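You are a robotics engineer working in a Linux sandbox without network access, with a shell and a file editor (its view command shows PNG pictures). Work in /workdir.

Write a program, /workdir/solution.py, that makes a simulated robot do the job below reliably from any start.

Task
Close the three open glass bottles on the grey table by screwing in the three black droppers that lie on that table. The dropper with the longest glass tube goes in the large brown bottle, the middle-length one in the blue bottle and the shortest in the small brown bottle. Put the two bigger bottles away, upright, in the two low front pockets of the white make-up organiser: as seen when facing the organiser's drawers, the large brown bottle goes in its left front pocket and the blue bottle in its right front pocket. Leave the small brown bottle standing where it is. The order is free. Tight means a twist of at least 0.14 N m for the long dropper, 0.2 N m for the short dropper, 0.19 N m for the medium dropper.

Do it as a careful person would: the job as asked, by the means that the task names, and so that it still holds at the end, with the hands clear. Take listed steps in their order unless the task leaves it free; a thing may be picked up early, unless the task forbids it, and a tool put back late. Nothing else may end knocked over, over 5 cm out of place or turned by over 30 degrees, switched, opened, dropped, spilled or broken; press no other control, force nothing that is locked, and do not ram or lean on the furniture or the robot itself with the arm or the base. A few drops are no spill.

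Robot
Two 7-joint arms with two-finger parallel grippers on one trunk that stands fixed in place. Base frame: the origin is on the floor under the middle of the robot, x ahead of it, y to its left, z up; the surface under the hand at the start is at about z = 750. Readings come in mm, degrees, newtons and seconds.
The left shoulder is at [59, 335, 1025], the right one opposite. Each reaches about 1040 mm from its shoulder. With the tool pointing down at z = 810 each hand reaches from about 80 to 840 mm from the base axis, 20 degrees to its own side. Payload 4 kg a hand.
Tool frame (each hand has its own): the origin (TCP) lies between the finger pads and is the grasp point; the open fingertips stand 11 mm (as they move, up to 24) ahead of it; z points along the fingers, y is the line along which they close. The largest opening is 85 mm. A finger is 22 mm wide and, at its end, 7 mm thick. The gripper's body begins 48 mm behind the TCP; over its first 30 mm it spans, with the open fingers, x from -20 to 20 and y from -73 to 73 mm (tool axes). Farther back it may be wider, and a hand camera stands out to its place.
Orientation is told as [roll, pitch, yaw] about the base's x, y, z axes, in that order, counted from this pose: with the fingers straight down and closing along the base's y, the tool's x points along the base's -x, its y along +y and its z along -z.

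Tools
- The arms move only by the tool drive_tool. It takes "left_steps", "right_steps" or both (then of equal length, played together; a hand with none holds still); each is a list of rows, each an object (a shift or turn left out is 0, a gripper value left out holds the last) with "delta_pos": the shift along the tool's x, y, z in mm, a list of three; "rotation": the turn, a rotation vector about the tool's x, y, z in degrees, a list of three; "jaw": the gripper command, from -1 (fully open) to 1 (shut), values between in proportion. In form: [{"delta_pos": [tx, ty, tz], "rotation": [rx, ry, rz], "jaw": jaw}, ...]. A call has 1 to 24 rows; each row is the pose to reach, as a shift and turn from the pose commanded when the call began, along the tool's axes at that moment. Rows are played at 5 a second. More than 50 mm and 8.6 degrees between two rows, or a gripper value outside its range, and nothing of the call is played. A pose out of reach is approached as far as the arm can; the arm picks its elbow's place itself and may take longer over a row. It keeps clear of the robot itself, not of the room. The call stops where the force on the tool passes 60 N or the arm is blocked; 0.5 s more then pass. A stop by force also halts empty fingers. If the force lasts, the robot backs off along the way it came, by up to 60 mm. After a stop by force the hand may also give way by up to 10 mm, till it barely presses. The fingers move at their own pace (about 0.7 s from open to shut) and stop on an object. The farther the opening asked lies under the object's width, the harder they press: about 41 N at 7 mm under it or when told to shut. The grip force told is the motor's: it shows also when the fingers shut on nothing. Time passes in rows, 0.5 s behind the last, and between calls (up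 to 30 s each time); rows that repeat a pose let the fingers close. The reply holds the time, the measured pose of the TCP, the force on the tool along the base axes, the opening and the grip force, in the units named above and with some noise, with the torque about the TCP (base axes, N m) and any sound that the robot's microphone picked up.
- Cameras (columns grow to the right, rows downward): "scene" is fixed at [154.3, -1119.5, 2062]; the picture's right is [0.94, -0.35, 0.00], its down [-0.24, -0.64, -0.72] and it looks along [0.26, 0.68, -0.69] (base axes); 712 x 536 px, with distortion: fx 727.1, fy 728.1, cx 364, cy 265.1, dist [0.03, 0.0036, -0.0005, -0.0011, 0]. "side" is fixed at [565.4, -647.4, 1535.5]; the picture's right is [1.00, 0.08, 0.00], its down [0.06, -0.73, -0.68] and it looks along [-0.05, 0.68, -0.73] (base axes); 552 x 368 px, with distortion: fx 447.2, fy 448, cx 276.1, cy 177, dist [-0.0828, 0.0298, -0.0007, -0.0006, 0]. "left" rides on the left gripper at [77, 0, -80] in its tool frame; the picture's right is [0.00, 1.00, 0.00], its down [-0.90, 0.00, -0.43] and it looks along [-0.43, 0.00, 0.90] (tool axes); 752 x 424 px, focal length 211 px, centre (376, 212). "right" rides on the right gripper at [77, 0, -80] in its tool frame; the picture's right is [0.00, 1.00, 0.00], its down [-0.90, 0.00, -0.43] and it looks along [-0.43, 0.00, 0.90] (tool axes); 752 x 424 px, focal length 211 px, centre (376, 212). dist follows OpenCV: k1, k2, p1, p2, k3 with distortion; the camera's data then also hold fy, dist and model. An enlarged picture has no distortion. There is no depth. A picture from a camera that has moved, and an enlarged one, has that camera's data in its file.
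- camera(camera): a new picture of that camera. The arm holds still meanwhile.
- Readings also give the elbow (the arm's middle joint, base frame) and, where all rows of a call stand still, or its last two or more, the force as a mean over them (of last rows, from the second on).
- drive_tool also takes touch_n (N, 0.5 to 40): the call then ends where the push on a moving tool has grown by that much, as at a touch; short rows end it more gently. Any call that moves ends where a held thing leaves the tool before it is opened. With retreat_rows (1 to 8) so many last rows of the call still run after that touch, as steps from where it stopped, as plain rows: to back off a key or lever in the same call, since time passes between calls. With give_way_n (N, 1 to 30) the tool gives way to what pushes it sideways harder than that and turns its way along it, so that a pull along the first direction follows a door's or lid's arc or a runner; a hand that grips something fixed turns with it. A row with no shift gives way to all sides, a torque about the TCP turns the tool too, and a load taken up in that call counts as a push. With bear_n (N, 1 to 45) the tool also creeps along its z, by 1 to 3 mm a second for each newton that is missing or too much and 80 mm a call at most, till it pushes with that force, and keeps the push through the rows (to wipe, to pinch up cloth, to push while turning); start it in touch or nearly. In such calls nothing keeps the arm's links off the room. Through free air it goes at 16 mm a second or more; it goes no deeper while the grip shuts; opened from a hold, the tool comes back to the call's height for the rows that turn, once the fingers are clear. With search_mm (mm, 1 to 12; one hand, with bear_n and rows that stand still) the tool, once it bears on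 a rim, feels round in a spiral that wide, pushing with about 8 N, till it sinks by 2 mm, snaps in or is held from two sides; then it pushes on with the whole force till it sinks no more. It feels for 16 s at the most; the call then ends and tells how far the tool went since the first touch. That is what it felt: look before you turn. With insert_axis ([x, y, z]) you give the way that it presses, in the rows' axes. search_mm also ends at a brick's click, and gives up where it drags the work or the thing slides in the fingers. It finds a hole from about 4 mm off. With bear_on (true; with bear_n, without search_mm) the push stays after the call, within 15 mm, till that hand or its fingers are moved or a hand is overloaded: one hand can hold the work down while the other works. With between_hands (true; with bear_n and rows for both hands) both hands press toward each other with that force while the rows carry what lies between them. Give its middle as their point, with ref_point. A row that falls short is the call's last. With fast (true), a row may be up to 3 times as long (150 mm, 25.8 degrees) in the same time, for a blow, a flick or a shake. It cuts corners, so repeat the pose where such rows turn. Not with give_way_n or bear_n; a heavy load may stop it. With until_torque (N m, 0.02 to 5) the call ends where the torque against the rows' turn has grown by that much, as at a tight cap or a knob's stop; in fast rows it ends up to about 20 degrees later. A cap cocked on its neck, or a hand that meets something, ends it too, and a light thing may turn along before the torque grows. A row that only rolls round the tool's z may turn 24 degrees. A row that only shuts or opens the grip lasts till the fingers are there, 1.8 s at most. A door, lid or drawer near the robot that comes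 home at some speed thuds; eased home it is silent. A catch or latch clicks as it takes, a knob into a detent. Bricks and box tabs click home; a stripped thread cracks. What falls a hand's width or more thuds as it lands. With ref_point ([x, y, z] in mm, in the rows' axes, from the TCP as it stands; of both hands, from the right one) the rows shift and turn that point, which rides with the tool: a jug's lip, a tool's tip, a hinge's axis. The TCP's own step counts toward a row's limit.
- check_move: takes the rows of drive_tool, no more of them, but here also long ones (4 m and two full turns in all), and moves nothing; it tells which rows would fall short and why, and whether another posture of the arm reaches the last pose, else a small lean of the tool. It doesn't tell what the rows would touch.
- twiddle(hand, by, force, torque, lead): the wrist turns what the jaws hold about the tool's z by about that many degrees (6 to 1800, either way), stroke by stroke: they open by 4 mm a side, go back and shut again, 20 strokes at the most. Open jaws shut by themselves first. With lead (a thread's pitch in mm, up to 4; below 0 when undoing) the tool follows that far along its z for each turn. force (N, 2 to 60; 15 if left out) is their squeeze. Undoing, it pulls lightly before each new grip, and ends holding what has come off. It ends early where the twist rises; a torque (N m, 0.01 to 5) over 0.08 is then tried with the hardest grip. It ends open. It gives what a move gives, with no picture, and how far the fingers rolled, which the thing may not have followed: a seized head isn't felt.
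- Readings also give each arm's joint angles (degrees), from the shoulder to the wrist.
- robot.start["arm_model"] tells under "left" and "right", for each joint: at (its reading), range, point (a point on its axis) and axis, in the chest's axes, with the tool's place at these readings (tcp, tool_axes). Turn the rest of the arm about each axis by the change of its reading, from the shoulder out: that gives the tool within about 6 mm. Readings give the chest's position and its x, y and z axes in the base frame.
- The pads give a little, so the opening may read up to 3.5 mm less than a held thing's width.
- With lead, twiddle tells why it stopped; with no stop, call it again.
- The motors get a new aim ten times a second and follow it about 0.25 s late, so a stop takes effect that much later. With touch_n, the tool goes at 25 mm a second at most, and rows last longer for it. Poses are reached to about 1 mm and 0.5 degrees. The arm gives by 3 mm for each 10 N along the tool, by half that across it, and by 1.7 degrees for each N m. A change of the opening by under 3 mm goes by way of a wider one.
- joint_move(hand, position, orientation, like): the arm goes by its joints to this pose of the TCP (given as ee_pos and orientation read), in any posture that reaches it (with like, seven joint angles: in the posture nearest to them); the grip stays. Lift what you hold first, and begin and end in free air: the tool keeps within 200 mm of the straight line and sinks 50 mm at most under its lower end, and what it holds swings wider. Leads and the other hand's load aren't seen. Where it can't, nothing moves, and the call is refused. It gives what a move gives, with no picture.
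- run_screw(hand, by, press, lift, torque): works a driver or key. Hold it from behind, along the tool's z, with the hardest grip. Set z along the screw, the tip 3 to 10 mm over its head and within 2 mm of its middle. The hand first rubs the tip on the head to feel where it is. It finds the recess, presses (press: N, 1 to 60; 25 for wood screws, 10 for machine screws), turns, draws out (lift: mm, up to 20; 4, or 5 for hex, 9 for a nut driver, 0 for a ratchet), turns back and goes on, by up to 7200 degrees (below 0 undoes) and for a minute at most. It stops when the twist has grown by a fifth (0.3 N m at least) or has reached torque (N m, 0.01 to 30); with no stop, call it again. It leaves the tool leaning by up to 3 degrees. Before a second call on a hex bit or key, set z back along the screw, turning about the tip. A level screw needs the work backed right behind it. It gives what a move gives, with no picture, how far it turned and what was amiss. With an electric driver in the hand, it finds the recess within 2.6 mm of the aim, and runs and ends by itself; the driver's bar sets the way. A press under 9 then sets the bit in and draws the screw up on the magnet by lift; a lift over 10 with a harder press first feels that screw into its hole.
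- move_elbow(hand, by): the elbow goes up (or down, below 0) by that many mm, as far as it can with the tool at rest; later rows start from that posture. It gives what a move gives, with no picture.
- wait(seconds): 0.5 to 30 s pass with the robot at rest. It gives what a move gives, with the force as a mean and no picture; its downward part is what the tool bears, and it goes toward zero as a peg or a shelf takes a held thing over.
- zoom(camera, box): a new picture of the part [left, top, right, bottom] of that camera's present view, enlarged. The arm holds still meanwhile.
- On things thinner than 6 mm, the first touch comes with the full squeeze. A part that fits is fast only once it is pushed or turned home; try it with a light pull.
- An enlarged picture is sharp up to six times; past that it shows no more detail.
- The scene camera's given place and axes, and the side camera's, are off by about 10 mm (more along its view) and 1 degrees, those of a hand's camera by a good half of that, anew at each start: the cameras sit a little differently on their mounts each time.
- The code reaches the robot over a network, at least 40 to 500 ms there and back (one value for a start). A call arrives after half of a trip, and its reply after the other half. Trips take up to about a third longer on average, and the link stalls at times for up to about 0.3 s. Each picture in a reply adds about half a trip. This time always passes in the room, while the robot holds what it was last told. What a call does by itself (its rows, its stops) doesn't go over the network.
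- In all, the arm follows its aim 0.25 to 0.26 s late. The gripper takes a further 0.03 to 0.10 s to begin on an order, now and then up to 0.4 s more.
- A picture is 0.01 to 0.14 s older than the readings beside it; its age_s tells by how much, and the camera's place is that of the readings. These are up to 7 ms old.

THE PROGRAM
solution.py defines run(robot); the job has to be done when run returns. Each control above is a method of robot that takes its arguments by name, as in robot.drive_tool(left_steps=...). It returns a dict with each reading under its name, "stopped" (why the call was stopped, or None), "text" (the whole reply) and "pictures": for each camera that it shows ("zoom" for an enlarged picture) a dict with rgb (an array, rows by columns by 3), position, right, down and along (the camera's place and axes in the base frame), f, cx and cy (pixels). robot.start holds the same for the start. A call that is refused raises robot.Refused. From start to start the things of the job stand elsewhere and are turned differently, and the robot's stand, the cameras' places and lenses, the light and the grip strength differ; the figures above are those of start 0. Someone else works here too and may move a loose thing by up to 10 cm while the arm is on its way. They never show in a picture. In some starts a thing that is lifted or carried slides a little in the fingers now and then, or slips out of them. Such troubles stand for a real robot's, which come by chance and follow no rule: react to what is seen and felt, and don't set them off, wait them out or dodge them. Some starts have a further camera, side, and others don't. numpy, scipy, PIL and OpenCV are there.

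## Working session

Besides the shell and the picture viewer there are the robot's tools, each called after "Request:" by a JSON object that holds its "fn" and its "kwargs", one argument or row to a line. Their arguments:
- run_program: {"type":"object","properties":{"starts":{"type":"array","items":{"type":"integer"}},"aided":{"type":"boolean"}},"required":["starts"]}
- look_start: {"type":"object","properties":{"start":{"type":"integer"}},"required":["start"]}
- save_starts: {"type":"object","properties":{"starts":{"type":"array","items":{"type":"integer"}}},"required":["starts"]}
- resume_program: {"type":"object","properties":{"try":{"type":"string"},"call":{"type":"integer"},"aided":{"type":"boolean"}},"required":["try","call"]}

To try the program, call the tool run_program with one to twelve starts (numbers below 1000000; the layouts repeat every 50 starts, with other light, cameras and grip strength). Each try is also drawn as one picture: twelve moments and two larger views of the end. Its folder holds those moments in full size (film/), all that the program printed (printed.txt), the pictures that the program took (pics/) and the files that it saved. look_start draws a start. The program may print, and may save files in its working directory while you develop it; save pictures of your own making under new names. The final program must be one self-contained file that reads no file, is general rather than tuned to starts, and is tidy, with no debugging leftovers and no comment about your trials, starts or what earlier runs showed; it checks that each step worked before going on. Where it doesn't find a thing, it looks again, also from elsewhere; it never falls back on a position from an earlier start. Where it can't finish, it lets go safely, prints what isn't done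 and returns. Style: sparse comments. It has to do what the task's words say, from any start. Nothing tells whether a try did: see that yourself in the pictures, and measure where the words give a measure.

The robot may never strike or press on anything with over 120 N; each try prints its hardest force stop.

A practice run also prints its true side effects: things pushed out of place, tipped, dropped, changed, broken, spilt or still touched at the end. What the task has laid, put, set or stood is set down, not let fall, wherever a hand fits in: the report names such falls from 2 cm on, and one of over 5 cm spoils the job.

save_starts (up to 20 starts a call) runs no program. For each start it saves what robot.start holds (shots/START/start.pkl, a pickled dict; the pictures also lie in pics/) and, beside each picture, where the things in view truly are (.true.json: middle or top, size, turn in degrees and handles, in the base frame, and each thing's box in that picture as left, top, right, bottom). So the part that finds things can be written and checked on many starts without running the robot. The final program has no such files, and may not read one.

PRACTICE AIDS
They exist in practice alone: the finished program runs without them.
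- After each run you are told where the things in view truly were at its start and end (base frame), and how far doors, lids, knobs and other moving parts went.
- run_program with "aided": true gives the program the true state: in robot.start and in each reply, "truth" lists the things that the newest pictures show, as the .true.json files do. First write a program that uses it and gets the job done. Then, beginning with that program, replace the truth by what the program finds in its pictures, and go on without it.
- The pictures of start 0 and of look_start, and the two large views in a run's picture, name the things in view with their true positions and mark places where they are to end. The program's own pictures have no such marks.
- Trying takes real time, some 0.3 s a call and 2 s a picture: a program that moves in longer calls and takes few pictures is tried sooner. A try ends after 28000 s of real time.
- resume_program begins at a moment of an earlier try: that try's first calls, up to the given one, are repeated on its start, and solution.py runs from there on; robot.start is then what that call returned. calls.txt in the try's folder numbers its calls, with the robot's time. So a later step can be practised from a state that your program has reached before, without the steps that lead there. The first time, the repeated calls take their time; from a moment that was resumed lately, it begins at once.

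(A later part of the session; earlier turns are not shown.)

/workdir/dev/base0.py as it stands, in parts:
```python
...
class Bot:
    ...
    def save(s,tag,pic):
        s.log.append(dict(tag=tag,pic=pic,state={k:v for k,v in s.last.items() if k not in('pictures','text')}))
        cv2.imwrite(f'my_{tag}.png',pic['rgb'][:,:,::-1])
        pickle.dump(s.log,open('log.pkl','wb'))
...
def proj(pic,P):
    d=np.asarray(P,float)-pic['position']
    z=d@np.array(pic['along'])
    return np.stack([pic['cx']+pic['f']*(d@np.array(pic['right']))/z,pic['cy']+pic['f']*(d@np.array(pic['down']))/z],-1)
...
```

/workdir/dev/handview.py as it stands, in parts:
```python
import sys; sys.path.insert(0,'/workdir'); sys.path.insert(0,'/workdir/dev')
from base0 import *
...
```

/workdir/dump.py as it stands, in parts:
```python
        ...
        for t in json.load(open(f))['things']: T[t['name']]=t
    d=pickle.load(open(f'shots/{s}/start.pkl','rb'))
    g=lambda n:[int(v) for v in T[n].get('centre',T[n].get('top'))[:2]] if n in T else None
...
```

View /workdir/v/a.png

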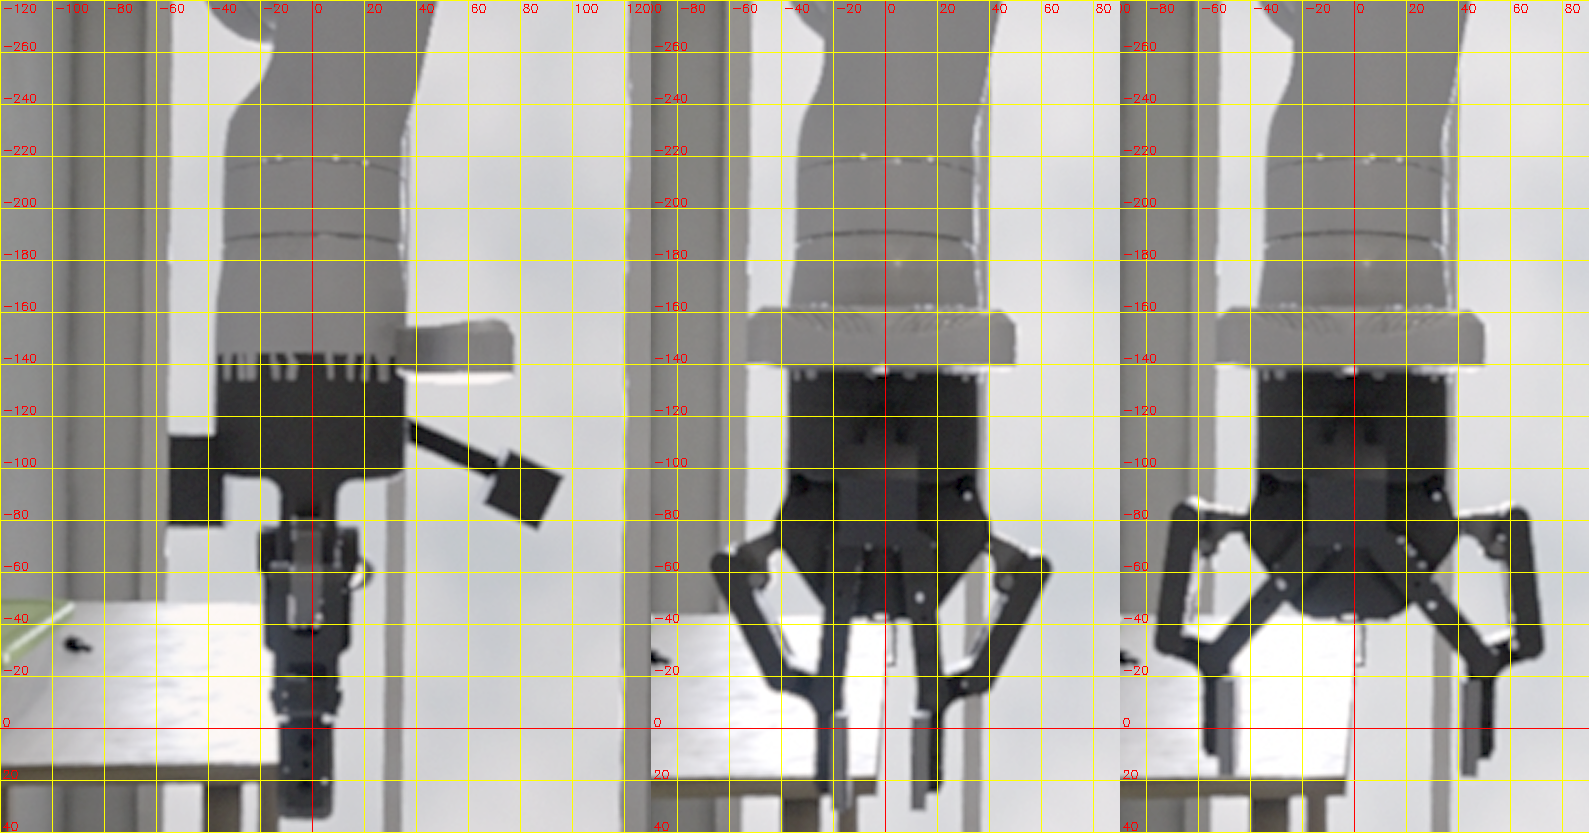

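```bash
cd /workdir; mkdir -p src; cat > src/a_geom.py <<'E'
"""Close three dropper bottles and put the two bigger ones away in the organiser."""
import itertools

import cv2
import numpy as np
from scipy import ndimage
from scipy.optimize import least_squares
from scipy.spatial.transform import Rotation

HANDS = ("left", "right")
OTHER = {"left": "right", "right": "left"}
SIDE = {"left": 1.0, "right": -1.0}
UP = np.array([0.0, 0.0, 1.0])
TOOL_DOWN = np.diag([-1.0, 1.0, -1.0])


class Trouble(Exception):
    """A step did not work; the message says what was seen or felt."""


# ---------------------------------------------------------------- geometry

def norm(v):
    return float(np.linalg.norm(v))


def unit(v):
    return np.asarray(v, float) / norm(v)


def wrap(angle):
    return (angle + 180.0) % 360.0 - 180.0


def heading(angle):
    return np.array([np.cos(np.radians(angle)), np.sin(np.radians(angle)), 0.0])


def bearing(v):
    return float(np.degrees(np.arctan2(v[1], v[0])))


def turn(vector):
    """Rotation matrix of a rotation vector in degrees."""
    return cv2.Rodrigues(np.radians(np.asarray(vector, float)))[0]


def turn_of(matrix):
    return Rotation.from_matrix(matrix).as_rotvec(degrees=True)


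def pose(position=(0, 0, 0), axes=np.eye(3)):
    T = np.eye(4)
    T[:3, :3] = axes
    T[:3, 3] = position
    return T


def inverse(T):
    return pose(-T[:3, :3].T @ T[:3, 3], T[:3, :3].T)


def carry(T, points):
    return np.asarray(points, float) @ T[:3, :3].T + T[:3, 3]


def shifted(T, shift):
    return pose(T[:3, 3] + shift, T[:3, :3])


def swung(T, centre, vector):
    R = turn(vector)
    return pose(centre + R @ (T[:3, 3] - centre), R @ T[:3, :3])


def frame_along(origin, axis):
    """A frame whose z is the axis."""
    z = unit(axis)
    x = unit(np.cross(np.eye(3)[np.argmin(np.abs(z))], z))
    return pose(origin, np.column_stack([x, np.cross(z, x), z]))


def slant(direction, lean, camera_up=False):
    """Tool axes: fingers lean from straight down toward a direction and close level."""
    R = turn([0, 0, direction]) @ turn([0, -lean, 0]) @ TOOL_DOWN
    return R @ turn([0, 0, 180]) if camera_up else R


def tool_at(point, axes, local):
    """The tool pose that puts a point given in tool axes on a point of the room."""
    return pose(np.asarray(point, float) - axes @ np.asarray(local, float), axes)


def between(A, B, step=40.0, angle=7.0):
    shift, spin = B[:3, 3] - A[:3, 3], turn_of(B[:3, :3] @ A[:3, :3].T)
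    n = int(max(norm(shift) / step, norm(spin) / angle)) + 1
    return [pose(A[:3, 3] + shift * k / n, turn(spin * k / n) @ A[:3, :3]) for k in range(1, n + 1)]


# ---------------------------------------------------------------- the robot's own shape

def finger_reach(opening):
    """How far the fingertips stand ahead of the TCP."""
    return np.sqrt(57.15 ** 2 - (opening / 2 - 5.2) ** 2) - 32.3


def hand_balls(opening):
    """The hand as balls (x, y, z, radius) in tool axes; the first 16 are the fingertips."""
    tip, half = finger_reach(opening), opening / 2
    balls = [(x, s * (half + 6), tip - back, 6.5) for s in (-1, 1) for x in (-5, 5) for back in (6, 15, 24, 33)]
    near = np.array([half + 22, tip - 50])
    far = np.array([53 + 0.13 * opening, -64 - 0.24 * opening])
    for s in (-1, 1):
        for x in (-8, 8):
            balls.append((x, s * (half + 9), tip - 45, 9))
            balls += [(x, s * y, z, 11) for y, z in np.linspace(near, far, 4)]
            balls.append((x, s * 42, -82, 11))
    balls += [(0, y, z, 18) for y in (-22, 0, 22) for z in (-68, -92)]
    balls += [(26 * np.cos(a), 26 * np.sin(a), -114, 13) for a in np.arange(8) * np.pi / 4]
    balls += [(0, 0, z, 39) for z in (-140, -165, -190, -215)]
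    balls += [(-45, y, z, 13) for y in (-5, 5) for z in (-95, -112)]
    balls += [(82, 0, -98, 19), (50, 0, -118, 7), (63, 0, -111, 7)]
    balls += [(x, y, -154, 15) for x in (45, 66) for y in (-36, -12, 12, 36)]
    return np.array(balls, float)


def moved_balls(T, balls):
    return np.column_stack([carry(T, balls[:, :3]), balls[:, 3]])


def ball_gap(a, b):
    if not len(a) or not len(b):
        return np.inf
    square = (a[:, :3] ** 2).sum(1)[:, None] + (b[:, :3] ** 2).sum(1) - 2 * a[:, :3] @ b[:, :3].T
    return float((np.sqrt(np.maximum(square, 0)) - a[:, 3:] - b[:, 3]).min())


class Arm:
    """Kinematics of one arm, from the model that the robot gives."""

    def __init__(self, start, hand):
        model = start["arm_model"][hand]
        chest = pose(start["chest position"], np.array(start["chest axes"]).T)
        self.hand = hand
        self.zero = np.array(model["at"], float)
        self.low, self.high = np.array(model["range"], float).T
        self.points = carry(chest, model["point"])
        self.axes = np.array([unit(chest[:3, :3] @ a) for a in model["axis"]])
        self.tool = chest @ pose(model["tcp"], Rotation.from_matrix(np.array(model["tool_axes"]).T).as_matrix())
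        self.skew = np.array([np.cross(np.eye(3), a) for a in self.axes])
        self.skew2 = self.skew @ self.skew

    def chain(self, q):
        a = np.radians(q - self.zero)[:, None, None]
        steps = np.eye(3) + np.sin(a) * self.skew + (1 - np.cos(a)) * self.skew2
        R, t = np.eye(3), np.zeros(3)
        points, axes = np.empty((7, 3)), np.empty((7, 3))
        for k in range(7):
            points[k], axes[k] = R @ self.points[k] + t, R @ self.axes[k]
            R = R @ steps[k]
            t = points[k] - R @ self.points[k]
        return pose(R @ self.tool[:3, 3] + t, R @ self.tool[:3, :3]), points, axes

    def solve(self, goal, q, rounds=30):
        """The joint angles nearest to q that reach the goal, or None."""
        q = np.array(q, float)
        for _ in range(rounds):
            T, points, axes = self.chain(q)
            spin = cv2.Rodrigues(goal[:3, :3] @ T[:3, :3].T)[0].ravel()
            error = np.concatenate([(goal[:3, 3] - T[:3, 3]) / 300, spin])
            if norm(error) < 2e-3:
                return q
            r = (T[:3, 3] - points) / 300
            J = np.vstack([(axes[:, [1, 2, 0]] * r[:, [2, 0, 1]] - axes[:, [2, 0, 1]] * r[:, [1, 2, 0]]).T, axes.T])
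            step = np.degrees(J.T @ np.linalg.solve(J @ J.T + 1e-3 * np.eye(6), error))
            q += step * min(1.0, 30 / np.abs(step).max())
        return None

    def slack(self, q):
        """Degrees to the nearest joint limit."""
        return float(np.minimum(q - self.low, self.high - q).min())

    def balls(self, q):
        T, points, _ = self.chain(q)
        upper = np.linspace(points[1], points[3], 8)[2:]
        lower = np.linspace(points[3], points[5], 7)[1:]
        wrist = carry(T, [(0, 0, -245), (0, 0, -280)])
        return np.column_stack([np.vstack([upper, lower, wrist]), [54] * 6 + [50] * 6 + [42, 48]])
E
cat > dev/t1.py <<'E'
exec(open('/workdir/src/a_geom.py').read())
import pickle,time
np.set_printoptions(precision=1,suppress=True,linewidth=200)
st=pickle.load(open('shots/0/start.pkl','rb'))
A=Arm(st,'right'); q=A.zero.copy()
for p,R,obs in [([450,-180,900],slant(0,0),[-6.4,30.4,-39.4,104.1,23.3,54.0,136.8]),([520,-20,900],slant(0,0),[15.6,45.5,-35.8,73.9,26.6,68.9,127.3]),([560,-40,900],slant(0,60),[50.8,38.8,-0.5,121.2,117.0,49.1,20.5]),([680,-70,1080],slant(0,35),[11.6,32.9,-34.0,71.2,46.1,57.8,125.6])]:
    t=time.time()
    for T in between(A.chain(q)[0],pose(p,R)): q=A.solve(T,q)
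    print(q,obs,A.chain(np.array(obs))[0][:3,3],time.time()-t); q=np.array(obs)
L=pickle.load(open('runs/003_start0/log.pkl','rb'))
T={}
for e in L:
    for t in e['state']['truth']: T[t['name']]=t
for t in T.values(): print(t)
E
python3 dev/t1.py | cut -c1-330
```

```text
[ -6.3  30.2 -39.3 103.6  23.1  54.4 137.1] [-6.4, 30.4, -39.4, 104.1, 23.3, 54.0, 136.8] [ 448.2 -180.8  897. ] 0.0040132999420166016
[ 15.6  45.3 -35.5  74.6  26.4  68.2 127.3] [15.6, 45.5, -35.8, 73.9, 26.6, 68.9, 127.3] [521.5 -19.4 901.9] 0.0037899017333984375
[ 54.7  39.1   4.7 121.3 117.3  46.6  18.5] [50.8, 38.8, -0.5, 121.2, 117.0, 49.1, 20.5] [559.6 -39.2 902.1] 0.006190061569213867
[ 21.4  30.1 -15.5  71.3  33.1  53.  133.1] [11.6, 32.9, -34.0, 71.2, 46.1, 57.8, 125.6] [ 678.5  -71.4 1079.1] 0.004842519760131836
{'name': 'large dropper bottle', 'centre': [701.0, 87.0, 805.0], 'size': [42.0, 42.0, 111.0], 'yaw': -22.0, 'tilt': 0, 'foot_top_z': [750.0, 861.0]}
{'name': 'lavender bottle', 'centre': [655.0, -124.0, 789.0], 'size': [32.0, 32.0, 79.0], 'yaw': -72.0, 'tilt': 0, 'foot_top_z': [750.0, 829.0]}
{'name': 'slim dropper bottle', 'centre': [686.0, -44.0, 779.0], 'size': [25.0, 25.0, 58.0], 'yaw': 50.0, 'tilt': 0, 'foot_top_z': [750.0, 808.0]}
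{'name': 'organiser right front pocket', 'top': [809.0, -202.0, 757.0], 'size': [104.0, 74.0], 'yaw': -90.0}
{'name': 'medium dropper', 'centre': [479.0, -180.0, 760.0], 'size': [21.0, 21.0, 97.0], 'yaw': -90.0, 'tilt': 90, 'foot_top_z': [750.0, 771.0]}
{'name': 'short dropper', 'centre': [534.0, 15.0, 761.0], 'size': [21.0, 21.0, 76.0], 'yaw': 165.0, 'tilt': 90, 'foot_top_z': [747.0, 775.0]}
{'name': 'long dropper', 'centre': [496.0, 160.0, 758.0], 'size': [21.0, 21.0, 129.0], 'yaw': -90.0, 'tilt': 85, 'foot_top_z': [742.0, 774.0]}
{'name': 'perfume cap', 'centre': [813.0, -51.0, 909.0], 'size': [27.0, 26.0, 30.0], 'yaw': -82.0, 'tilt': 0, 'foot_top_z': [894.0, 924.0]}
{'name': 'perfume bottle', 'centre': [813.0, -51.0, 861.0], 'size': [38.0, 29.0, 84.0], 'yaw': -82.0, 'tilt': 0, 'foot_top_z': [818.0, 903.0]}
{'name': 'organiser lid', 'centre': [843.0, -67.0, 870.0], 'handles': [[757.0, -69.0, 870.0]], 'moves': 'turns', 'axis': [0.0, 1.0, 0.0], 'pivot': [932.0, -67.0, 870.0], 'now': -0.0, 'shut_open': [0.0, 67.0]}
{'name': 'organiser top drawer', 'centre': [846.0, -67.0, 830.0], 'handles': [[750.0, -66.0, 842.0]], 'moves': 'slides', 'axis': [-1.0, 0.0, 0.0], 'now': 0.0, 'shut_open': [0.0, 140.0]}
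{'name': 'organiser bottom drawer', 'centre': [846.0, -67.0, 773.0], 'handles': [[750.0, -66.0, 784.0]], 'moves': 'slides', 'axis': [-1.0, 0.0, 0.0], 'now': 0.0, 'shut_open': [0.0, 140.0]}
{'name': 'make-up organiser', 'centre': [855.0, -68.0, 879.0], 'size': [384.0, 185.0, 258.0], 'yaw': -90.0, 'tilt': 0, 'foot_top_z': [750.0, 1007.0]}
{'name': 'swivel mirror', 'centre': [896.0, -67.0, 988.0], 'handles': [[865.0, -67.0, 968.0]], 'moves': 'turns', 'axis': [0.0, -1.0, 0.0], 'pivot': [902.0, -67.0, 993.0], 'now': 124.1, 'shut_open': [0.0, 180.0]}
{'name': 'organiser left front pocket', 'top': [809.0, 67.0, 757.0], 'size': [101.0, 74.0], 'yaw': -90.0}
```

```bash
cd /workdir; python3 -c "
import pickle
for e in pickle.load(open('runs/004_start0/log.pkl','rb'))[::2]: print(e['tag'],e['state']['time'],e['state']['left_ee_pos'],e['state']['left_orientation'],e['state']['right_ee_pos'])
for e in pickle.load(open('runs/003_start0/log.pkl','rb')): print(e['tag'],e['state']['time'],e['state']['left_ee_pos'],e['state']['right_ee_pos'],e['state']['right_orientation'],e['pic']['position'],e['pic']['age_s'])
"; cat runs/003_start0/pics/003_zoom.json; cat > dev/ortho.py <<'E'
import sys; sys.path.insert(0,'/workdir'); sys.path.insert(0,'/workdir/dev')
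from base0 import *
import glob
out=[]
for s,c in((17,'right'),(8,'right'),(2,'scene'),(17,'scene')):
    st=pickle.load(open(f'shots/{s}/start.pkl','rb')); pic=st['pictures'][c]
    Y,X=np.meshgrid(np.arange(600,-900,-2.),np.arange(1150,150,-2.))
    P=np.stack([X,Y,X*0+750],-1); uv=proj(pic,P).astype(np.float32)
    im=cv2.remap(pic['rgb'][:,:,::-1].copy(),uv[...,0],uv[...,1],cv2.INTER_LINEAR)
    im=(255*(im/255.)**0.7).astype(np.uint8)
    for y in range(600,-900,-200): cv2.line(im,((600-y)//2,0),((600-y)//2,500),(0,255,255),1); cv2.putText(im,str(y),((600-y)//2,12),0,0.4,(0,0,255),1)
    for x in range(1000,150,-200): cv2.line(im,(0,(1150-x)//2),(750,(1150-x)//2),(0,255,255),1); cv2.putText(im,str(x),(0,(1150-x)//2),0,0.4,(0,0,255),1)
    out.append(im)
cv2.imwrite('v/a.png',np.vstack([np.hstack(out[:2]),np.hstack(out[2:])]))
E
python3 dev/ortho.py
```

```text
side85w 10.1 [448.6, 249.1, 897.8] [0.0, 0.0, 0.0] [449.9, -124.2, 1041.5]
side23w 13.8 [448.6, 249.0, 897.8] [0.0, 0.0, 0.0] [449.9, -124.3, 1041.5]
front23w 18.3 [450.9, 250.6, 902.5] [0.1, 0.2, 89.9] [449.9, -124.3, 1041.5]
front85w 22.0 [450.9, 250.6, 902.6] [0.1, 0.2, 89.9] [449.9, -124.3, 1041.5]
front0w 25.9 [450.9, 250.6, 902.6] [0.1, 0.2, 89.9] [449.9, -124.3, 1041.5]
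a 1.7 [512.5, 181.2, 1042.9] [448.4, -180.7, 896.8] [0.0, 0.1, 0.0] [ 370.8 -180.5  977.1] 0.024
med 1.7 [512.5, 181.2, 1042.9] [448.4, -180.7, 896.8] [0.0, 0.1, 0.0] [ 370.8 -180.5  977.3] 0.04
b 3.6 [469.8, 161.2, 899.5] [448.1, -180.6, 897.3] [0.0, 0.0, 0.0] [393.8 162.9 979.3] 0.049
long 3.6 [469.8, 161.2, 899.5] [448.1, -180.6, 897.3] [0.0, 0.0, 0.0] [393.9 163.  979.4] 0.045
c 7.8 [500.4, 299.1, 1052.4] [521.7, -19.2, 902.0] [-0.1, 0.0, 0.0] [444.5 -19.2 981.6] 0.043
short 7.8 [500.4, 299.1, 1052.4] [521.7, -19.2, 902.0] [-0.1, 0.0, 0.0] [444.4 -19.5 981.7] 0.016
d 11.2 [500.4, 298.9, 1052.3] [559.6, -39.0, 901.8] [0.4, -59.9, -0.1] [451.6 -39.6 874.7] 0.029
lar 11.2 [500.4, 298.9, 1052.3] [559.6, -39.0, 901.8] [0.4, -59.9, -0.1] [451.6 -39.7 874.5] 0.045
lav 11.2 [500.4, 298.9, 1052.3] [559.6, -39.0, 901.8] [0.4, -59.9, -0.1] [451.7 -39.8 874.5] 0.041
sli 11.2 [500.4, 298.9, 1052.3] [559.6, -39.0, 901.8] [0.4, -59.9, -0.1] [451.7 -39.9 874.4] 0.033
e 14.9 [500.5, 298.9, 1052.4] [679.2, -72.2, 1079.3] [-0.2, -35.0, -0.1] [ 570.   -71.9 1100.7] 0.046
org 14.9 [500.5, 298.9, 1052.4] [679.2, -72.2, 1079.3] [-0.2, -35.0, -0.1] [ 570.   -71.7 1100.7] 0.028
orgs 14.9 [500.5, 298.9, 1052.4] [679.2, -72.2, 1079.3] [-0.2, -35.0, -0.1] [  154.3 -1119.5  2062. ] 0.122
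{"position": [370.8, -180.5, 977.3], "right": [0.0002, 1.0, 0.0016], "down": [0.9028, -0.0009, 0.4301], "along": [0.4301, 0.0013, -0.9028], "f": 595.8, "cx": 376.0, "cy": 200.7, "age_s": 0.04}
```

View /workdir/v/a.png

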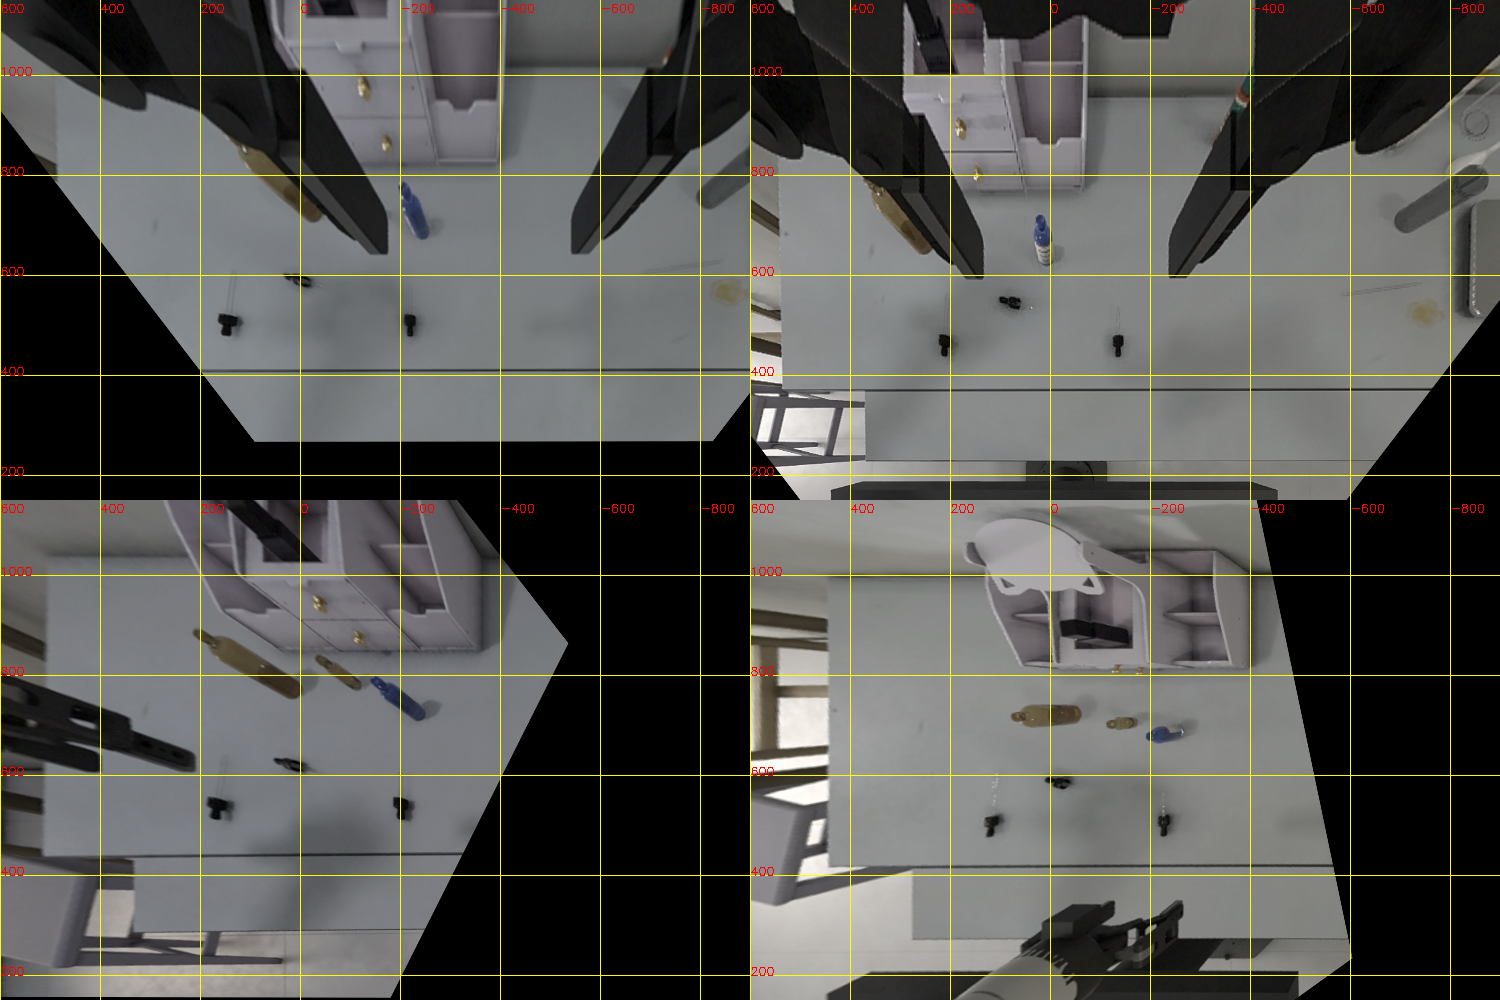

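```bash
cd /workdir; cat > src/b_world.py <<'E'


# ---------------------------------------------------------------- the things of the job

class Bottle:
    """A glass bottle; its frame has z up its axis from the middle of its foot."""

    def __init__(self, name, colour, radius, shoulder, height, dropper, tight, pocket):
        self.name, self.colour, self.dropper, self.tight, self.pocket = name, colour, dropper, tight, pocket
        self.radius, self.shoulder, self.height = radius, shoulder, height
        self.place = None
        self.capped = self.closed = self.stowed = False

    def balls(self):
        r = self.radius
        balls = [(0, 0, z, r + 1) for z in np.linspace(r * 0.6, self.shoulder, 8)]
        balls += [(0, 0, self.height - 7, 11.5)]
        if self.capped:
            balls += [(0, 0, self.height + z, r) for z, r in ((3, 11.5), (16, 7), (26, 7))]
        return moved_balls(self.place, np.array(balls, float))


class Dropper:
    """A dropper; its frame has z along the glass tube from the middle of the collar's rim."""

    def __init__(self, place, tube, name="dropper"):
        self.place, self.tube, self.name = place, tube, name

    def balls(self):
        balls = [(0, 0, -9, 12), (0, 0, -25, 7), (0, 0, -36, 7)]
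        balls += [(0, 0, z, 4) for z in np.linspace(4, self.tube - 3, 10)]
        return moved_balls(self.place, np.array(balls, float))


# Boxes (low and high corner) in the organiser's frame: x into it, y to its left, z up,
# from the middle of the foot of its front.
ORGANISER_BOXES = np.array(
    [((0, -81, 0), (185, 81, 124)), ((-21, -12, 20), (0, 12, 122)), ((25, -60, 0), (80, 60, 178)),
     ((85, -85, 0), (185, 85, 260)), ((0, -192, 0), (7, 192, 66)), ((83, -192, 0), (185, 192, 112)),
     ((0, -192, 0), (185, 192, 5)), ((185, -2000, 0), (400, 2000, 2000))]
    + [((x, y, 0), (x + 28, y + 7, top)) for y in (-192, 185) for x, top in ((0, 84), (28, 98), (56, 110))], float)
POCKET = np.array([46.0, 134.5, 7.0])


class Room:
    """What is known of the table and of what stands on it."""

    def __init__(self, table):
        self.table = table
        self.organiser = None
        self.things = []

    def gap(self, balls, apart=(), table=True):
        """The least distance from the balls to the room, leaving out the things named apart."""
        gap = (balls[:, 2] - balls[:, 3]).min() - self.table if table else np.inf
        if self.organiser is None:
            beyond = np.maximum(np.maximum(620 - balls[:, 0], balls[:, 2] - self.table - 160), balls[:, 0] * 0 - 1e3)
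            gap = min(gap, (beyond - balls[:, 3]).min())
        else:
            p = carry(inverse(self.organiser), balls[:, :3])[:, None]
            out = np.maximum(np.maximum(ORGANISER_BOXES[:, 0] - p, p - ORGANISER_BOXES[:, 1]), 0)
            gap = min(gap, (np.sqrt((out ** 2).sum(2)) - balls[:, 3:]).min())
        others = [t.balls() for t in self.things if t.place is not None and t not in apart]
        return min(gap, ball_gap(balls, np.vstack(others))) if others else gap


# ---------------------------------------------------------------- moving

class Mover:
    """Plans and makes the moves of both arms."""

    def __init__(self, robot):
        self.robot = robot
        self.state = robot.start
        self.arms = {h: Arm(robot.start, h) for h in HANDS}
        self.room = Room(750.0)
        self.aim = {h: self.tool(h) for h in HANDS}
        self.load = {h: np.zeros((0, 4)) for h in HANDS}
        self.random = np.random.default_rng(0)

    def call(self, name, **arguments):
        self.state = getattr(self.robot, name)(**arguments)
        return self.state

    def tool(self, hand):
        angles = Rotation.from_euler("xyz", self.state[hand + "_orientation"], degrees=True)
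        return pose(self.state[hand + "_ee_pos"], angles.as_matrix() @ TOOL_DOWN)

    def joints(self, hand):
        return np.array(self.state[hand + "_joint angles"], float)

    def opening(self, hand):
        return float(np.clip(self.state[hand + "_width"], 0, 85))

    def body(self, hand, q=None, opening=None):
        """The arm, its hand and what that holds, as balls."""
        q = self.joints(hand) if q is None else q
        own = np.vstack([hand_balls(self.opening(hand) if opening is None else opening), self.load[hand]])
        return np.vstack([moved_balls(self.arms[hand].chain(q)[0], own), self.arms[hand].balls(q)])

    def postures(self, hand, goal):
        """Joint angles that reach the goal, with the elbow up and out, the easiest first."""
        arm, s = self.arms[hand], SIDE[hand]
        wrist = carry(goal, (0, 0, -310)) - arm.points[1]
        if norm(wrist) > 728:
            return []
        found = []
        for twist, roll, bend in itertools.product((-45, -5, -85), (30, -120), (70, -70)):
            seed = np.array([-s * bearing(wrist) + twist * 0.7, 35, twist, 90, roll, bend, 0.0])
            axes = arm.chain(seed)[0][:3, :3].T @ goal[:3, :3]
            seed[6] = s * bearing([axes[0, 0] + axes[1, 1], axes[1, 0] - axes[0, 1]])
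            q = arm.solve(goal, seed)
            if q is not None and arm.slack(wrap(q)) > 5 and all(np.abs(wrap(q - f)).max() > 12 for f in found):
                found.append(wrap(q))
        return sorted(found, key=lambda q: self.strain(hand, q))

    def strain(self, hand, q):
        arm = self.arms[hand]
        return (abs(q[2] + 40) / 40 + 3 * max(0.0, 1 - arm.slack(q) / 35) + 2 * max(0.0, 1 - abs(q[5]) / 25)
                + (0.5 if q[5] < 0 else 0.0) + max(0.0, q[1] - 70) / 20)

    def follow(self, hand, q, path):
        """The postures along a path of the tool, or None where the arm can't follow it."""
        arm, postures = self.arms[hand], []
        for T in path:
            nearest = arm.solve(T, q, rounds=8)
            if nearest is None or arm.slack(nearest) < 6 or nearest[3] < 14 or np.abs(nearest - q).max() > 35:
                return None
            q = nearest
            postures.append(q)
        return postures

    def plan(self, hand, path, other=None):
        """The best posture from which the arm follows the path, clear of the room and of the balls other."""
        best = None
        for q in self.postures(hand, path[0])[:4]:
            postures = self.follow(hand, q, path)
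            if postures is None:
                continue
            links = np.vstack([self.arms[hand].balls(p) for p in postures[::2] + postures[-1:]])
            if self.room.gap(links) < 15 or (other is not None and ball_gap(links, other) < 25):
                continue
            strain = max(self.strain(hand, p) for p in postures)
            if best is None or strain < best[0]:
                best = (strain, postures)
        return best

    def route(self, hand, goal, apart=()):
        """Joint-space corners of a free way to a posture."""
        arm, start = self.arms[hand], self.joints(hand)
        other = self.body(OTHER[hand])

        def room_for(q):
            balls = self.body(hand, q)
            own = balls[:-14]
            return min(self.room.gap(balls, apart), ball_gap(balls, other) - 10,
                       (own[:, 0] - own[:, 3]).min() - 190, ball_gap(own, balls[-14:-9]) - 10)

        ends = [(arm.chain(q)[0][:3, 3], q, min(room_for(q) - 3, 30)) for q in (start, goal)]

        def free(a, b):
            count = int(np.abs(b - a).max() / 3) + 2
            for k in self.random.permutation(count):
                q = a + (b - a) * k / (count - 1)
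                need = min([30] + [gap + 0.3 * np.abs(q - end).max() for _, end, gap in ends])
                if room_for(q) < need:
                    return False
            return True

        if free(start, goal):
            return [goal]

        def raised(q, rise):
            T = arm.chain(q)[0]
            postures = self.follow(hand, q, between(T, shifted(T, (-0.4 * rise, SIDE[hand] * 0.3 * rise, rise))))
            return q if postures is None else postures[-1]

        for rise in (60, 140, 220):
            a, b = raised(start, rise), raised(goal, rise)
            for corners in ([b], [a], [a, b]):
                way = [start] + corners + [goal]
                if all(free(*leg) for leg in zip(way, way[1:])):
                    return way[1:]
        a, b = raised(start, 80), raised(goal, 80)
        a, b = a if free(start, a) else start, b if free(b, goal) else goal
        for attempt in range(300):
            via = a + (b - a) * self.random.uniform(0.2, 0.8) + self.random.normal(0, 10 + attempt / 8, 7)
            if arm.slack(via) > 8 and free(a, via) and free(via, b):
                return [q for q in (a, via, b) if q is not start and q is not goal] + [goal]
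        raise Trouble(f"no free way for the {hand} arm")

    def travel(self, hand, goal, apart=()):
        """Go by the joints to a posture."""
        arm = self.arms[hand]
        for corner in self.route(hand, goal, apart):
            begin = self.joints(hand)
            for count in range(1, 8):
                legs = [begin + (corner - begin) * k / count for k in range(count + 1)]
                if all(self.nearly_straight(arm, a, b) for a, b in zip(legs, legs[1:])):
                    break
            for q in legs[1:]:
                T = arm.chain(q)[0]
                angles = Rotation.from_matrix(T[:3, :3] @ TOOL_DOWN).as_euler("xyz", degrees=True)
                try:
                    self.call("joint_move", hand=hand, position=T[:3, 3].tolist(), orientation=angles.tolist(),
                              like=q.tolist())
                except self.robot.Refused as refusal:
                    raise Trouble(f"the {hand} arm refused a move: {refusal}")
                self.aim[hand] = T
                if self.state["stopped"]:
                    self.aim[hand] = self.tool(hand)
                    raise Trouble(f"the {hand} arm was stopped: {self.state['stopped']}")

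    @staticmethod
    def nearly_straight(arm, a, b):
        way = np.array([arm.chain(q)[0][:3, 3] for q in np.linspace(a, b, 9)])
        off = np.linalg.norm(way - np.linspace(way[0], way[-1], 9), axis=1).max()
        return off < 120 and way[:, 2].min() > min(way[0, 2], way[-1, 2]) - 30

    def drive(self, hand, poses, openings=None, **options):
        """Play one row for each pose; gives why it stopped, if it did."""
        for first in range(0, len(poses), 24):
            rows = []
            for k, T in enumerate(poses[first:first + 24], first):
                step = inverse(self.aim[hand]) @ T
                rows.append({"delta_pos": step[:3, 3].tolist(), "rotation": turn_of(step[:3, :3]).tolist()})
                if openings is not None:
                    width = openings[k] if isinstance(openings, list) else openings
                    rows[-1]["jaw"] = float(np.clip(1 - width / 42.5, -1, 1))
            self.call("drive_tool", **{hand + "_steps": rows}, **options)
            self.aim[hand] = T
            if self.state["stopped"] or "bear_n" in options or "give_way_n" in options:
                self.aim[hand] = self.tool(hand)
            if self.state["stopped"]:
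                break
        return self.state["stopped"]

    def glide(self, hand, goal, step=40.0, angle=7.0, **options):
        return self.drive(hand, between(self.aim[hand], goal, step, angle), **options)

    def jaws(self, hand, opening):
        self.drive(hand, [self.aim[hand]], opening)
        return self.opening(hand)

    def settle(self, hand, goal, within=0.3):
        """Take out what the arm is off from a pose close by."""
        for _ in range(4):
            now = self.tool(hand)
            spin = turn_of(goal[:3, :3] @ now[:3, :3].T)
            if norm(goal[:3, 3] - now[:3, 3]) < within and norm(spin) < within:
                break
            self.glide(hand, pose(self.aim[hand][:3, 3] + goal[:3, 3] - now[:3, 3], turn(spin) @ self.aim[hand][:3, :3]))
E
cat > dev/rec.py <<'E'

import pickle as _pk, time as _tm
np.set_printoptions(precision=1,suppress=True,linewidth=200)
class Rec:
    def __init__(s,robot):
        s._r=robot; s.start=robot.start; s.Refused=robot.Refused; s.n=0; s.truth={}; s.f=open('rec.pkl','wb'); s.put('start',{},robot.start)
    def put(s,name,k,r):
        for t in r.get('truth',[]) or []: s.truth[t['name']]=t
        d={a:b for a,b in r.items() if a!='pictures'}
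        d['pictures']={c:{a:(cv2.imencode('.png',b)[1] if a=='rgb' else b) for a,b in p.items()} for c,p in r.get('pictures',{}).items()}
        _pk.dump((s.n,name,k,d),s.f); s.f.flush()
    def __getattr__(s,name):
        def f(**k):
            r=getattr(s._r,name)(**k); s.n+=1; s.put(name,k,r); return r
        return f
def look_pose(target,direction,lean,dist,camera_up=False):
    R=slant(direction,lean,camera_up); al=R@np.array([-.43,0,.903])
    return tool_at(np.array(target)-al*dist,R,(77,0,-80))
def pproj(pic,P):
    d=np.asarray(P,float)-pic['position']; z=d@np.array(pic['along'])
    return np.stack([pic['cx']+pic['f']*(d@np.array(pic['right']))/z,pic['cy']+pic['f']*(d@np.array(pic['down']))/z],-1)
E
cat > dev/load.py <<'E'
import pickle,cv2,numpy as np
def load(run):
    out=[]
    with open(f'/workdir/runs/{run}/rec.pkl','rb') as f:
        while True:
            try: n,name,k,d=pickle.load(f)
            except EOFError: break
            for p in d['pictures'].values(): p['rgb']=cv2.imdecode(p['rgb'],1)
            out.append((n,name,k,d))
    return out
E
cat src/a_geom.py src/b_world.py dev/rec.py - > solution.py <<'E'
def run(robot):
    r=Rec(robot); m=Mover(r)
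    C=lambda n:np.array(r.truth[n]['centre'])
    mid=(C('long dropper')+C('medium dropper'))/2; mid[0]-=15
    def go(h,T):
        b=m.plan(h,[T],m.body(OTHER[h]))
        if b is None: print('no plan',h,T[:3,3]); return False
        t=m.state['time']; n=r.n
        try: m.travel(h,b[1][0])
        except Trouble as e: print(e); return False
        print(h,r.n-n,round(m.state['time']-t,1),'q',b[1][0],m.joints(h)-b[1][0],'err',m.tool(h)[:3,3]-T[:3,3],turn_of(m.tool(h)[:3,:3]@T[:3,:3].T))
        return True
    for h in HANDS: go(h,pose((380,SIDE[h]*400,1020),slant(0,0)))
    for h in HANDS:
        s=SIDE[h]
        for d,l,dist,up in ((0,0,260,0),(90*s,0,260,0),(170*s,0,260,0),(0,30,240,0),(-80*s,40,240,1),(0,45,240,1),(0,-15,320,0)):
            if go(h,look_pose(mid,d,l,dist,up)):
                p=m.call('camera',camera=h)['pictures'][h]
                print('    cam',carry(inverse(m.tool(h)),p['position']),p['position']-carry(m.tool(h),(77,0,-80)))
        for n in (('long dropper','short dropper') if h=='left' else ('medium dropper',)):
            if go(h,look_pose(C(n),0,-25,200,0)):
                p=m.call('camera',camera=h)['pictures'][h]; u,v=pproj(p,C(n)); m.call('zoom',camera=h,box=[int(u-40),int(v-75),int(u+40),int(v+75)])
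                u,v=pproj(p,C(n)+(-35 if n[0]!='s' else 0,0,0)); m.call('zoom',camera=h,box=[int(u-60),int(v-35),int(u+60),int(v+35)])
        go(h,pose((380,SIDE[h]*400,1020),slant(0,0)))
E
```

```text
(no output)
```

Request:
{"fn": "run_program", "kwargs": {
  "starts": [0],
  "aided": true
}}

```text
start 0: the program crashed; ended at 34 s after 10 calls; force stops 0; side effects: none; picture: runs/005_start0/film.png
truly, at the start (base frame, mm): large dropper bottle middle [701.0, 87.0, 805.0], turned -22.0 degrees; lavender bottle middle [655.0, -124.0, 789.0], turned -72.0 degrees; slim dropper bottle middle [686.0, -44.0, 779.0], turned 50.0 degrees; organiser right front pocket top [809.0, -202.0, 757.0], turned -90.0 degrees; long dropper middle [496.0, 160.0, 758.0], turned -90.0 degrees; short dropper middle [534.0, 15.0, 761.0], turned 165.0 degrees; medium dropper middle [479.0, -180.0, 760.0], turned -90.0 degrees; perfume cap middle [813.0, -51.0, 909.0], turned -82.0 degrees; perfume bottle middle [813.0, -51.0, 861.0], turned -82.0 degrees; organiser lid middle [843.0, -67.0, 870.0], turned to -0.0 degrees (shut 0.0, open 67.0)
truly, at the end (base frame, mm): large dropper bottle middle [701.0, 87.0, 805.0], turned -22.0 degrees; lavender bottle middle [655.0, -124.0, 789.0], turned -72.0 degrees; slim dropper bottle middle [686.0, -44.0, 779.0], turned 50.0 degrees; organiser left front pocket top [809.0, 67.0, 757.0], turned -90.0 degrees; organiser right front pocket top [809.0, -202.0, 757.0], turned -90.0 degrees; short dropper middle [534.0, 15.0, 761.0], turned 165.0 degrees; medium dropper middle [479.0, -180.0, 760.0], turned -90.0 degrees; long dropper middle [496.0, 160.0, 758.0], turned -90.0 degrees; perfume cap middle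 [813.0, -51.0, 909.0], turned -82.0 degrees; perfume bottle middle [813.0, -51.0, 861.0], turned -82.0 degrees; organiser lid middle [843.0, -67.0, 870.0], turned to -0.0 degrees (shut 0.0, open 67.0); organiser top drawer middle [846.0, -67.0, 830.0], slid to 0.0 (shut 0.0, open 140.0); organiser bottom drawer middle [846.0, -67.0, 773.0], slid to 0.0 (shut 0.0, open 140.0); glass stirring rod middle [565.0, -700.0, 753.0], turned -82.0 degrees; make-up organiser middle [855.0, -68.0, 879.0], turned -90.0 degrees
truly, parts that move: organiser lid turns from 0 (shut) to 67 (open) degrees: -0 at the start, -0 to -0 on the way, -0 at the end; swivel mirror turns from 0 (shut) to 180 (open) degrees: 124.1 at the start, 124.1 to 124.1 on the way, 124.1 at the end; organiser top drawer slides from 0 (shut) to 140 (open) mm: 0 at the start, 0 to 0 on the way, 0 at the end; organiser bottom drawer slides from 0 (shut) to 140 (open) mm: 0 at the start, 0 to 0 on the way, 0 at the end
left 3 11.3 q [ -74.7   31.9  -93.7  105.1 -147.5  -79.2  -26.5] [-0.2 -0.9  1.   0.  -1.   0.7  1.4] err [ 0.3 -0.2  0. ] [-0.1  0.  -0.2]
right 3 11.1 q [ -74.7   31.9  -93.7  105.1 -147.5  -79.1  -26.5] [-0.4 -1.   0.8  0.1 -0.9  0.7  1. ] err [-0.2  0.3  0. ] [-0.  -0.1 -0.1]
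left 3 11.5 q [ 16.6  41.4 -44.7  84.2  30.4  66.9 113.9] [ 0.4  0.   0.6 -0.2 -0.5  0.1  0.2] err [ 0.  -0.1 -0.7] [0.1 0.1 0.1]
Traceback (most recent call last):
  File "solution.py", line 480, in run
    print('    cam',carry(inverse(m.tool(h)),p['position']),p['position']-carry(m.tool(h),(77,0,-80)))
                                  ~~~~~~^^^
  File "solution.py", line 274, in tool
    angles = Rotation.from_euler("xyz", self.state[hand + "_orientation"], degrees=True)
                                        ~~~~~~~~~~^^^^^^^^^^^^^^^^^^^^^^^
KeyError: 'left_orientation'
```

```bash
cd /workdir; python3 - <<'E'
s=open('src/b_world.py').read()
s=s.replace("""        self.state = getattr(self.robot, name)(**arguments)
        return self.state
""","""        reply = getattr(self.robot, name)(**arguments)
        self.state = {**self.state, **reply}
        return reply
""")
open('src/b_world.py','w').write(s)
t=open('solution.py').read(); t=t[t.index('def run(robot)'):].replace("pose((380,SIDE[h]*400,1020),slant(0,0))","pose((400,SIDE[h]*340,1020),slant(SIDE[h]*50,0))")
open('dev/x_calib.py','w').write(t)
E
cat src/a_geom.py src/b_world.py dev/rec.py dev/x_calib.py > solution.py
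```

```text
(no output)
```

Request:
{"fn": "run_program", "kwargs": {
  "starts": [0]
}}

```text
start 0: the program crashed; ended at 0 s after 0 calls; force stops 0; side effects: none; picture: runs/006_start0/film.png
truly, at the start (base frame, mm): large dropper bottle middle [701.0, 87.0, 805.0], turned -22.0 degrees; lavender bottle middle [655.0, -124.0, 789.0], turned -72.0 degrees; slim dropper bottle middle [686.0, -44.0, 779.0], turned 50.0 degrees; organiser right front pocket top [809.0, -202.0, 757.0], turned -90.0 degrees; long dropper middle [496.0, 160.0, 758.0], turned -90.0 degrees; short dropper middle [534.0, 15.0, 761.0], turned 165.0 degrees; medium dropper middle [479.0, -180.0, 760.0], turned -90.0 degrees; perfume cap middle [813.0, -51.0, 909.0], turned -82.0 degrees; perfume bottle middle [813.0, -51.0, 861.0], turned -82.0 degrees; organiser lid middle [843.0, -67.0, 870.0], turned to -0.0 degrees (shut 0.0, open 67.0)
truly, at the end (base frame, mm): large dropper bottle middle [701.0, 87.0, 805.0], turned -22.0 degrees; lavender bottle middle [655.0, -124.0, 789.0], turned -72.0 degrees; slim dropper bottle middle [686.0, -44.0, 779.0], turned 50.0 degrees; organiser right front pocket top [809.0, -202.0, 757.0], turned -90.0 degrees; long dropper middle [496.0, 160.0, 758.0], turned -90.0 degrees; short dropper middle [534.0, 15.0, 761.0], turned 165.0 degrees; medium dropper middle [479.0, -180.0, 760.0], turned -90.0 degrees; perfume cap middle [813.0, -51.0, 909.0], turned -82.0 degrees; perfume bottle middle [813.0, -51.0, 861.0], turned -82.0 degrees; organiser lid middle [843.0, -67.0, 870.0], turned to -0.0 degrees (shut 0.0, open 67.0)
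truly, parts that move: organiser lid turns from 0 (shut) to 67 (open) degrees: -0 at the start, -0 to -0 on the way, -0 at the end
Traceback (most recent call last):
  File "solution.py", line 466, in run
    mid=(C('long dropper')+C('medium dropper'))/2; mid[0]-=15
         ~^^^^^^^^^^^^^^^^
  File "solution.py", line 465, in <lambda>
    C=lambda n:np.array(r.truth[n]['centre'])
                        ~~~~~~~^^^
KeyError: 'long dropper'
```

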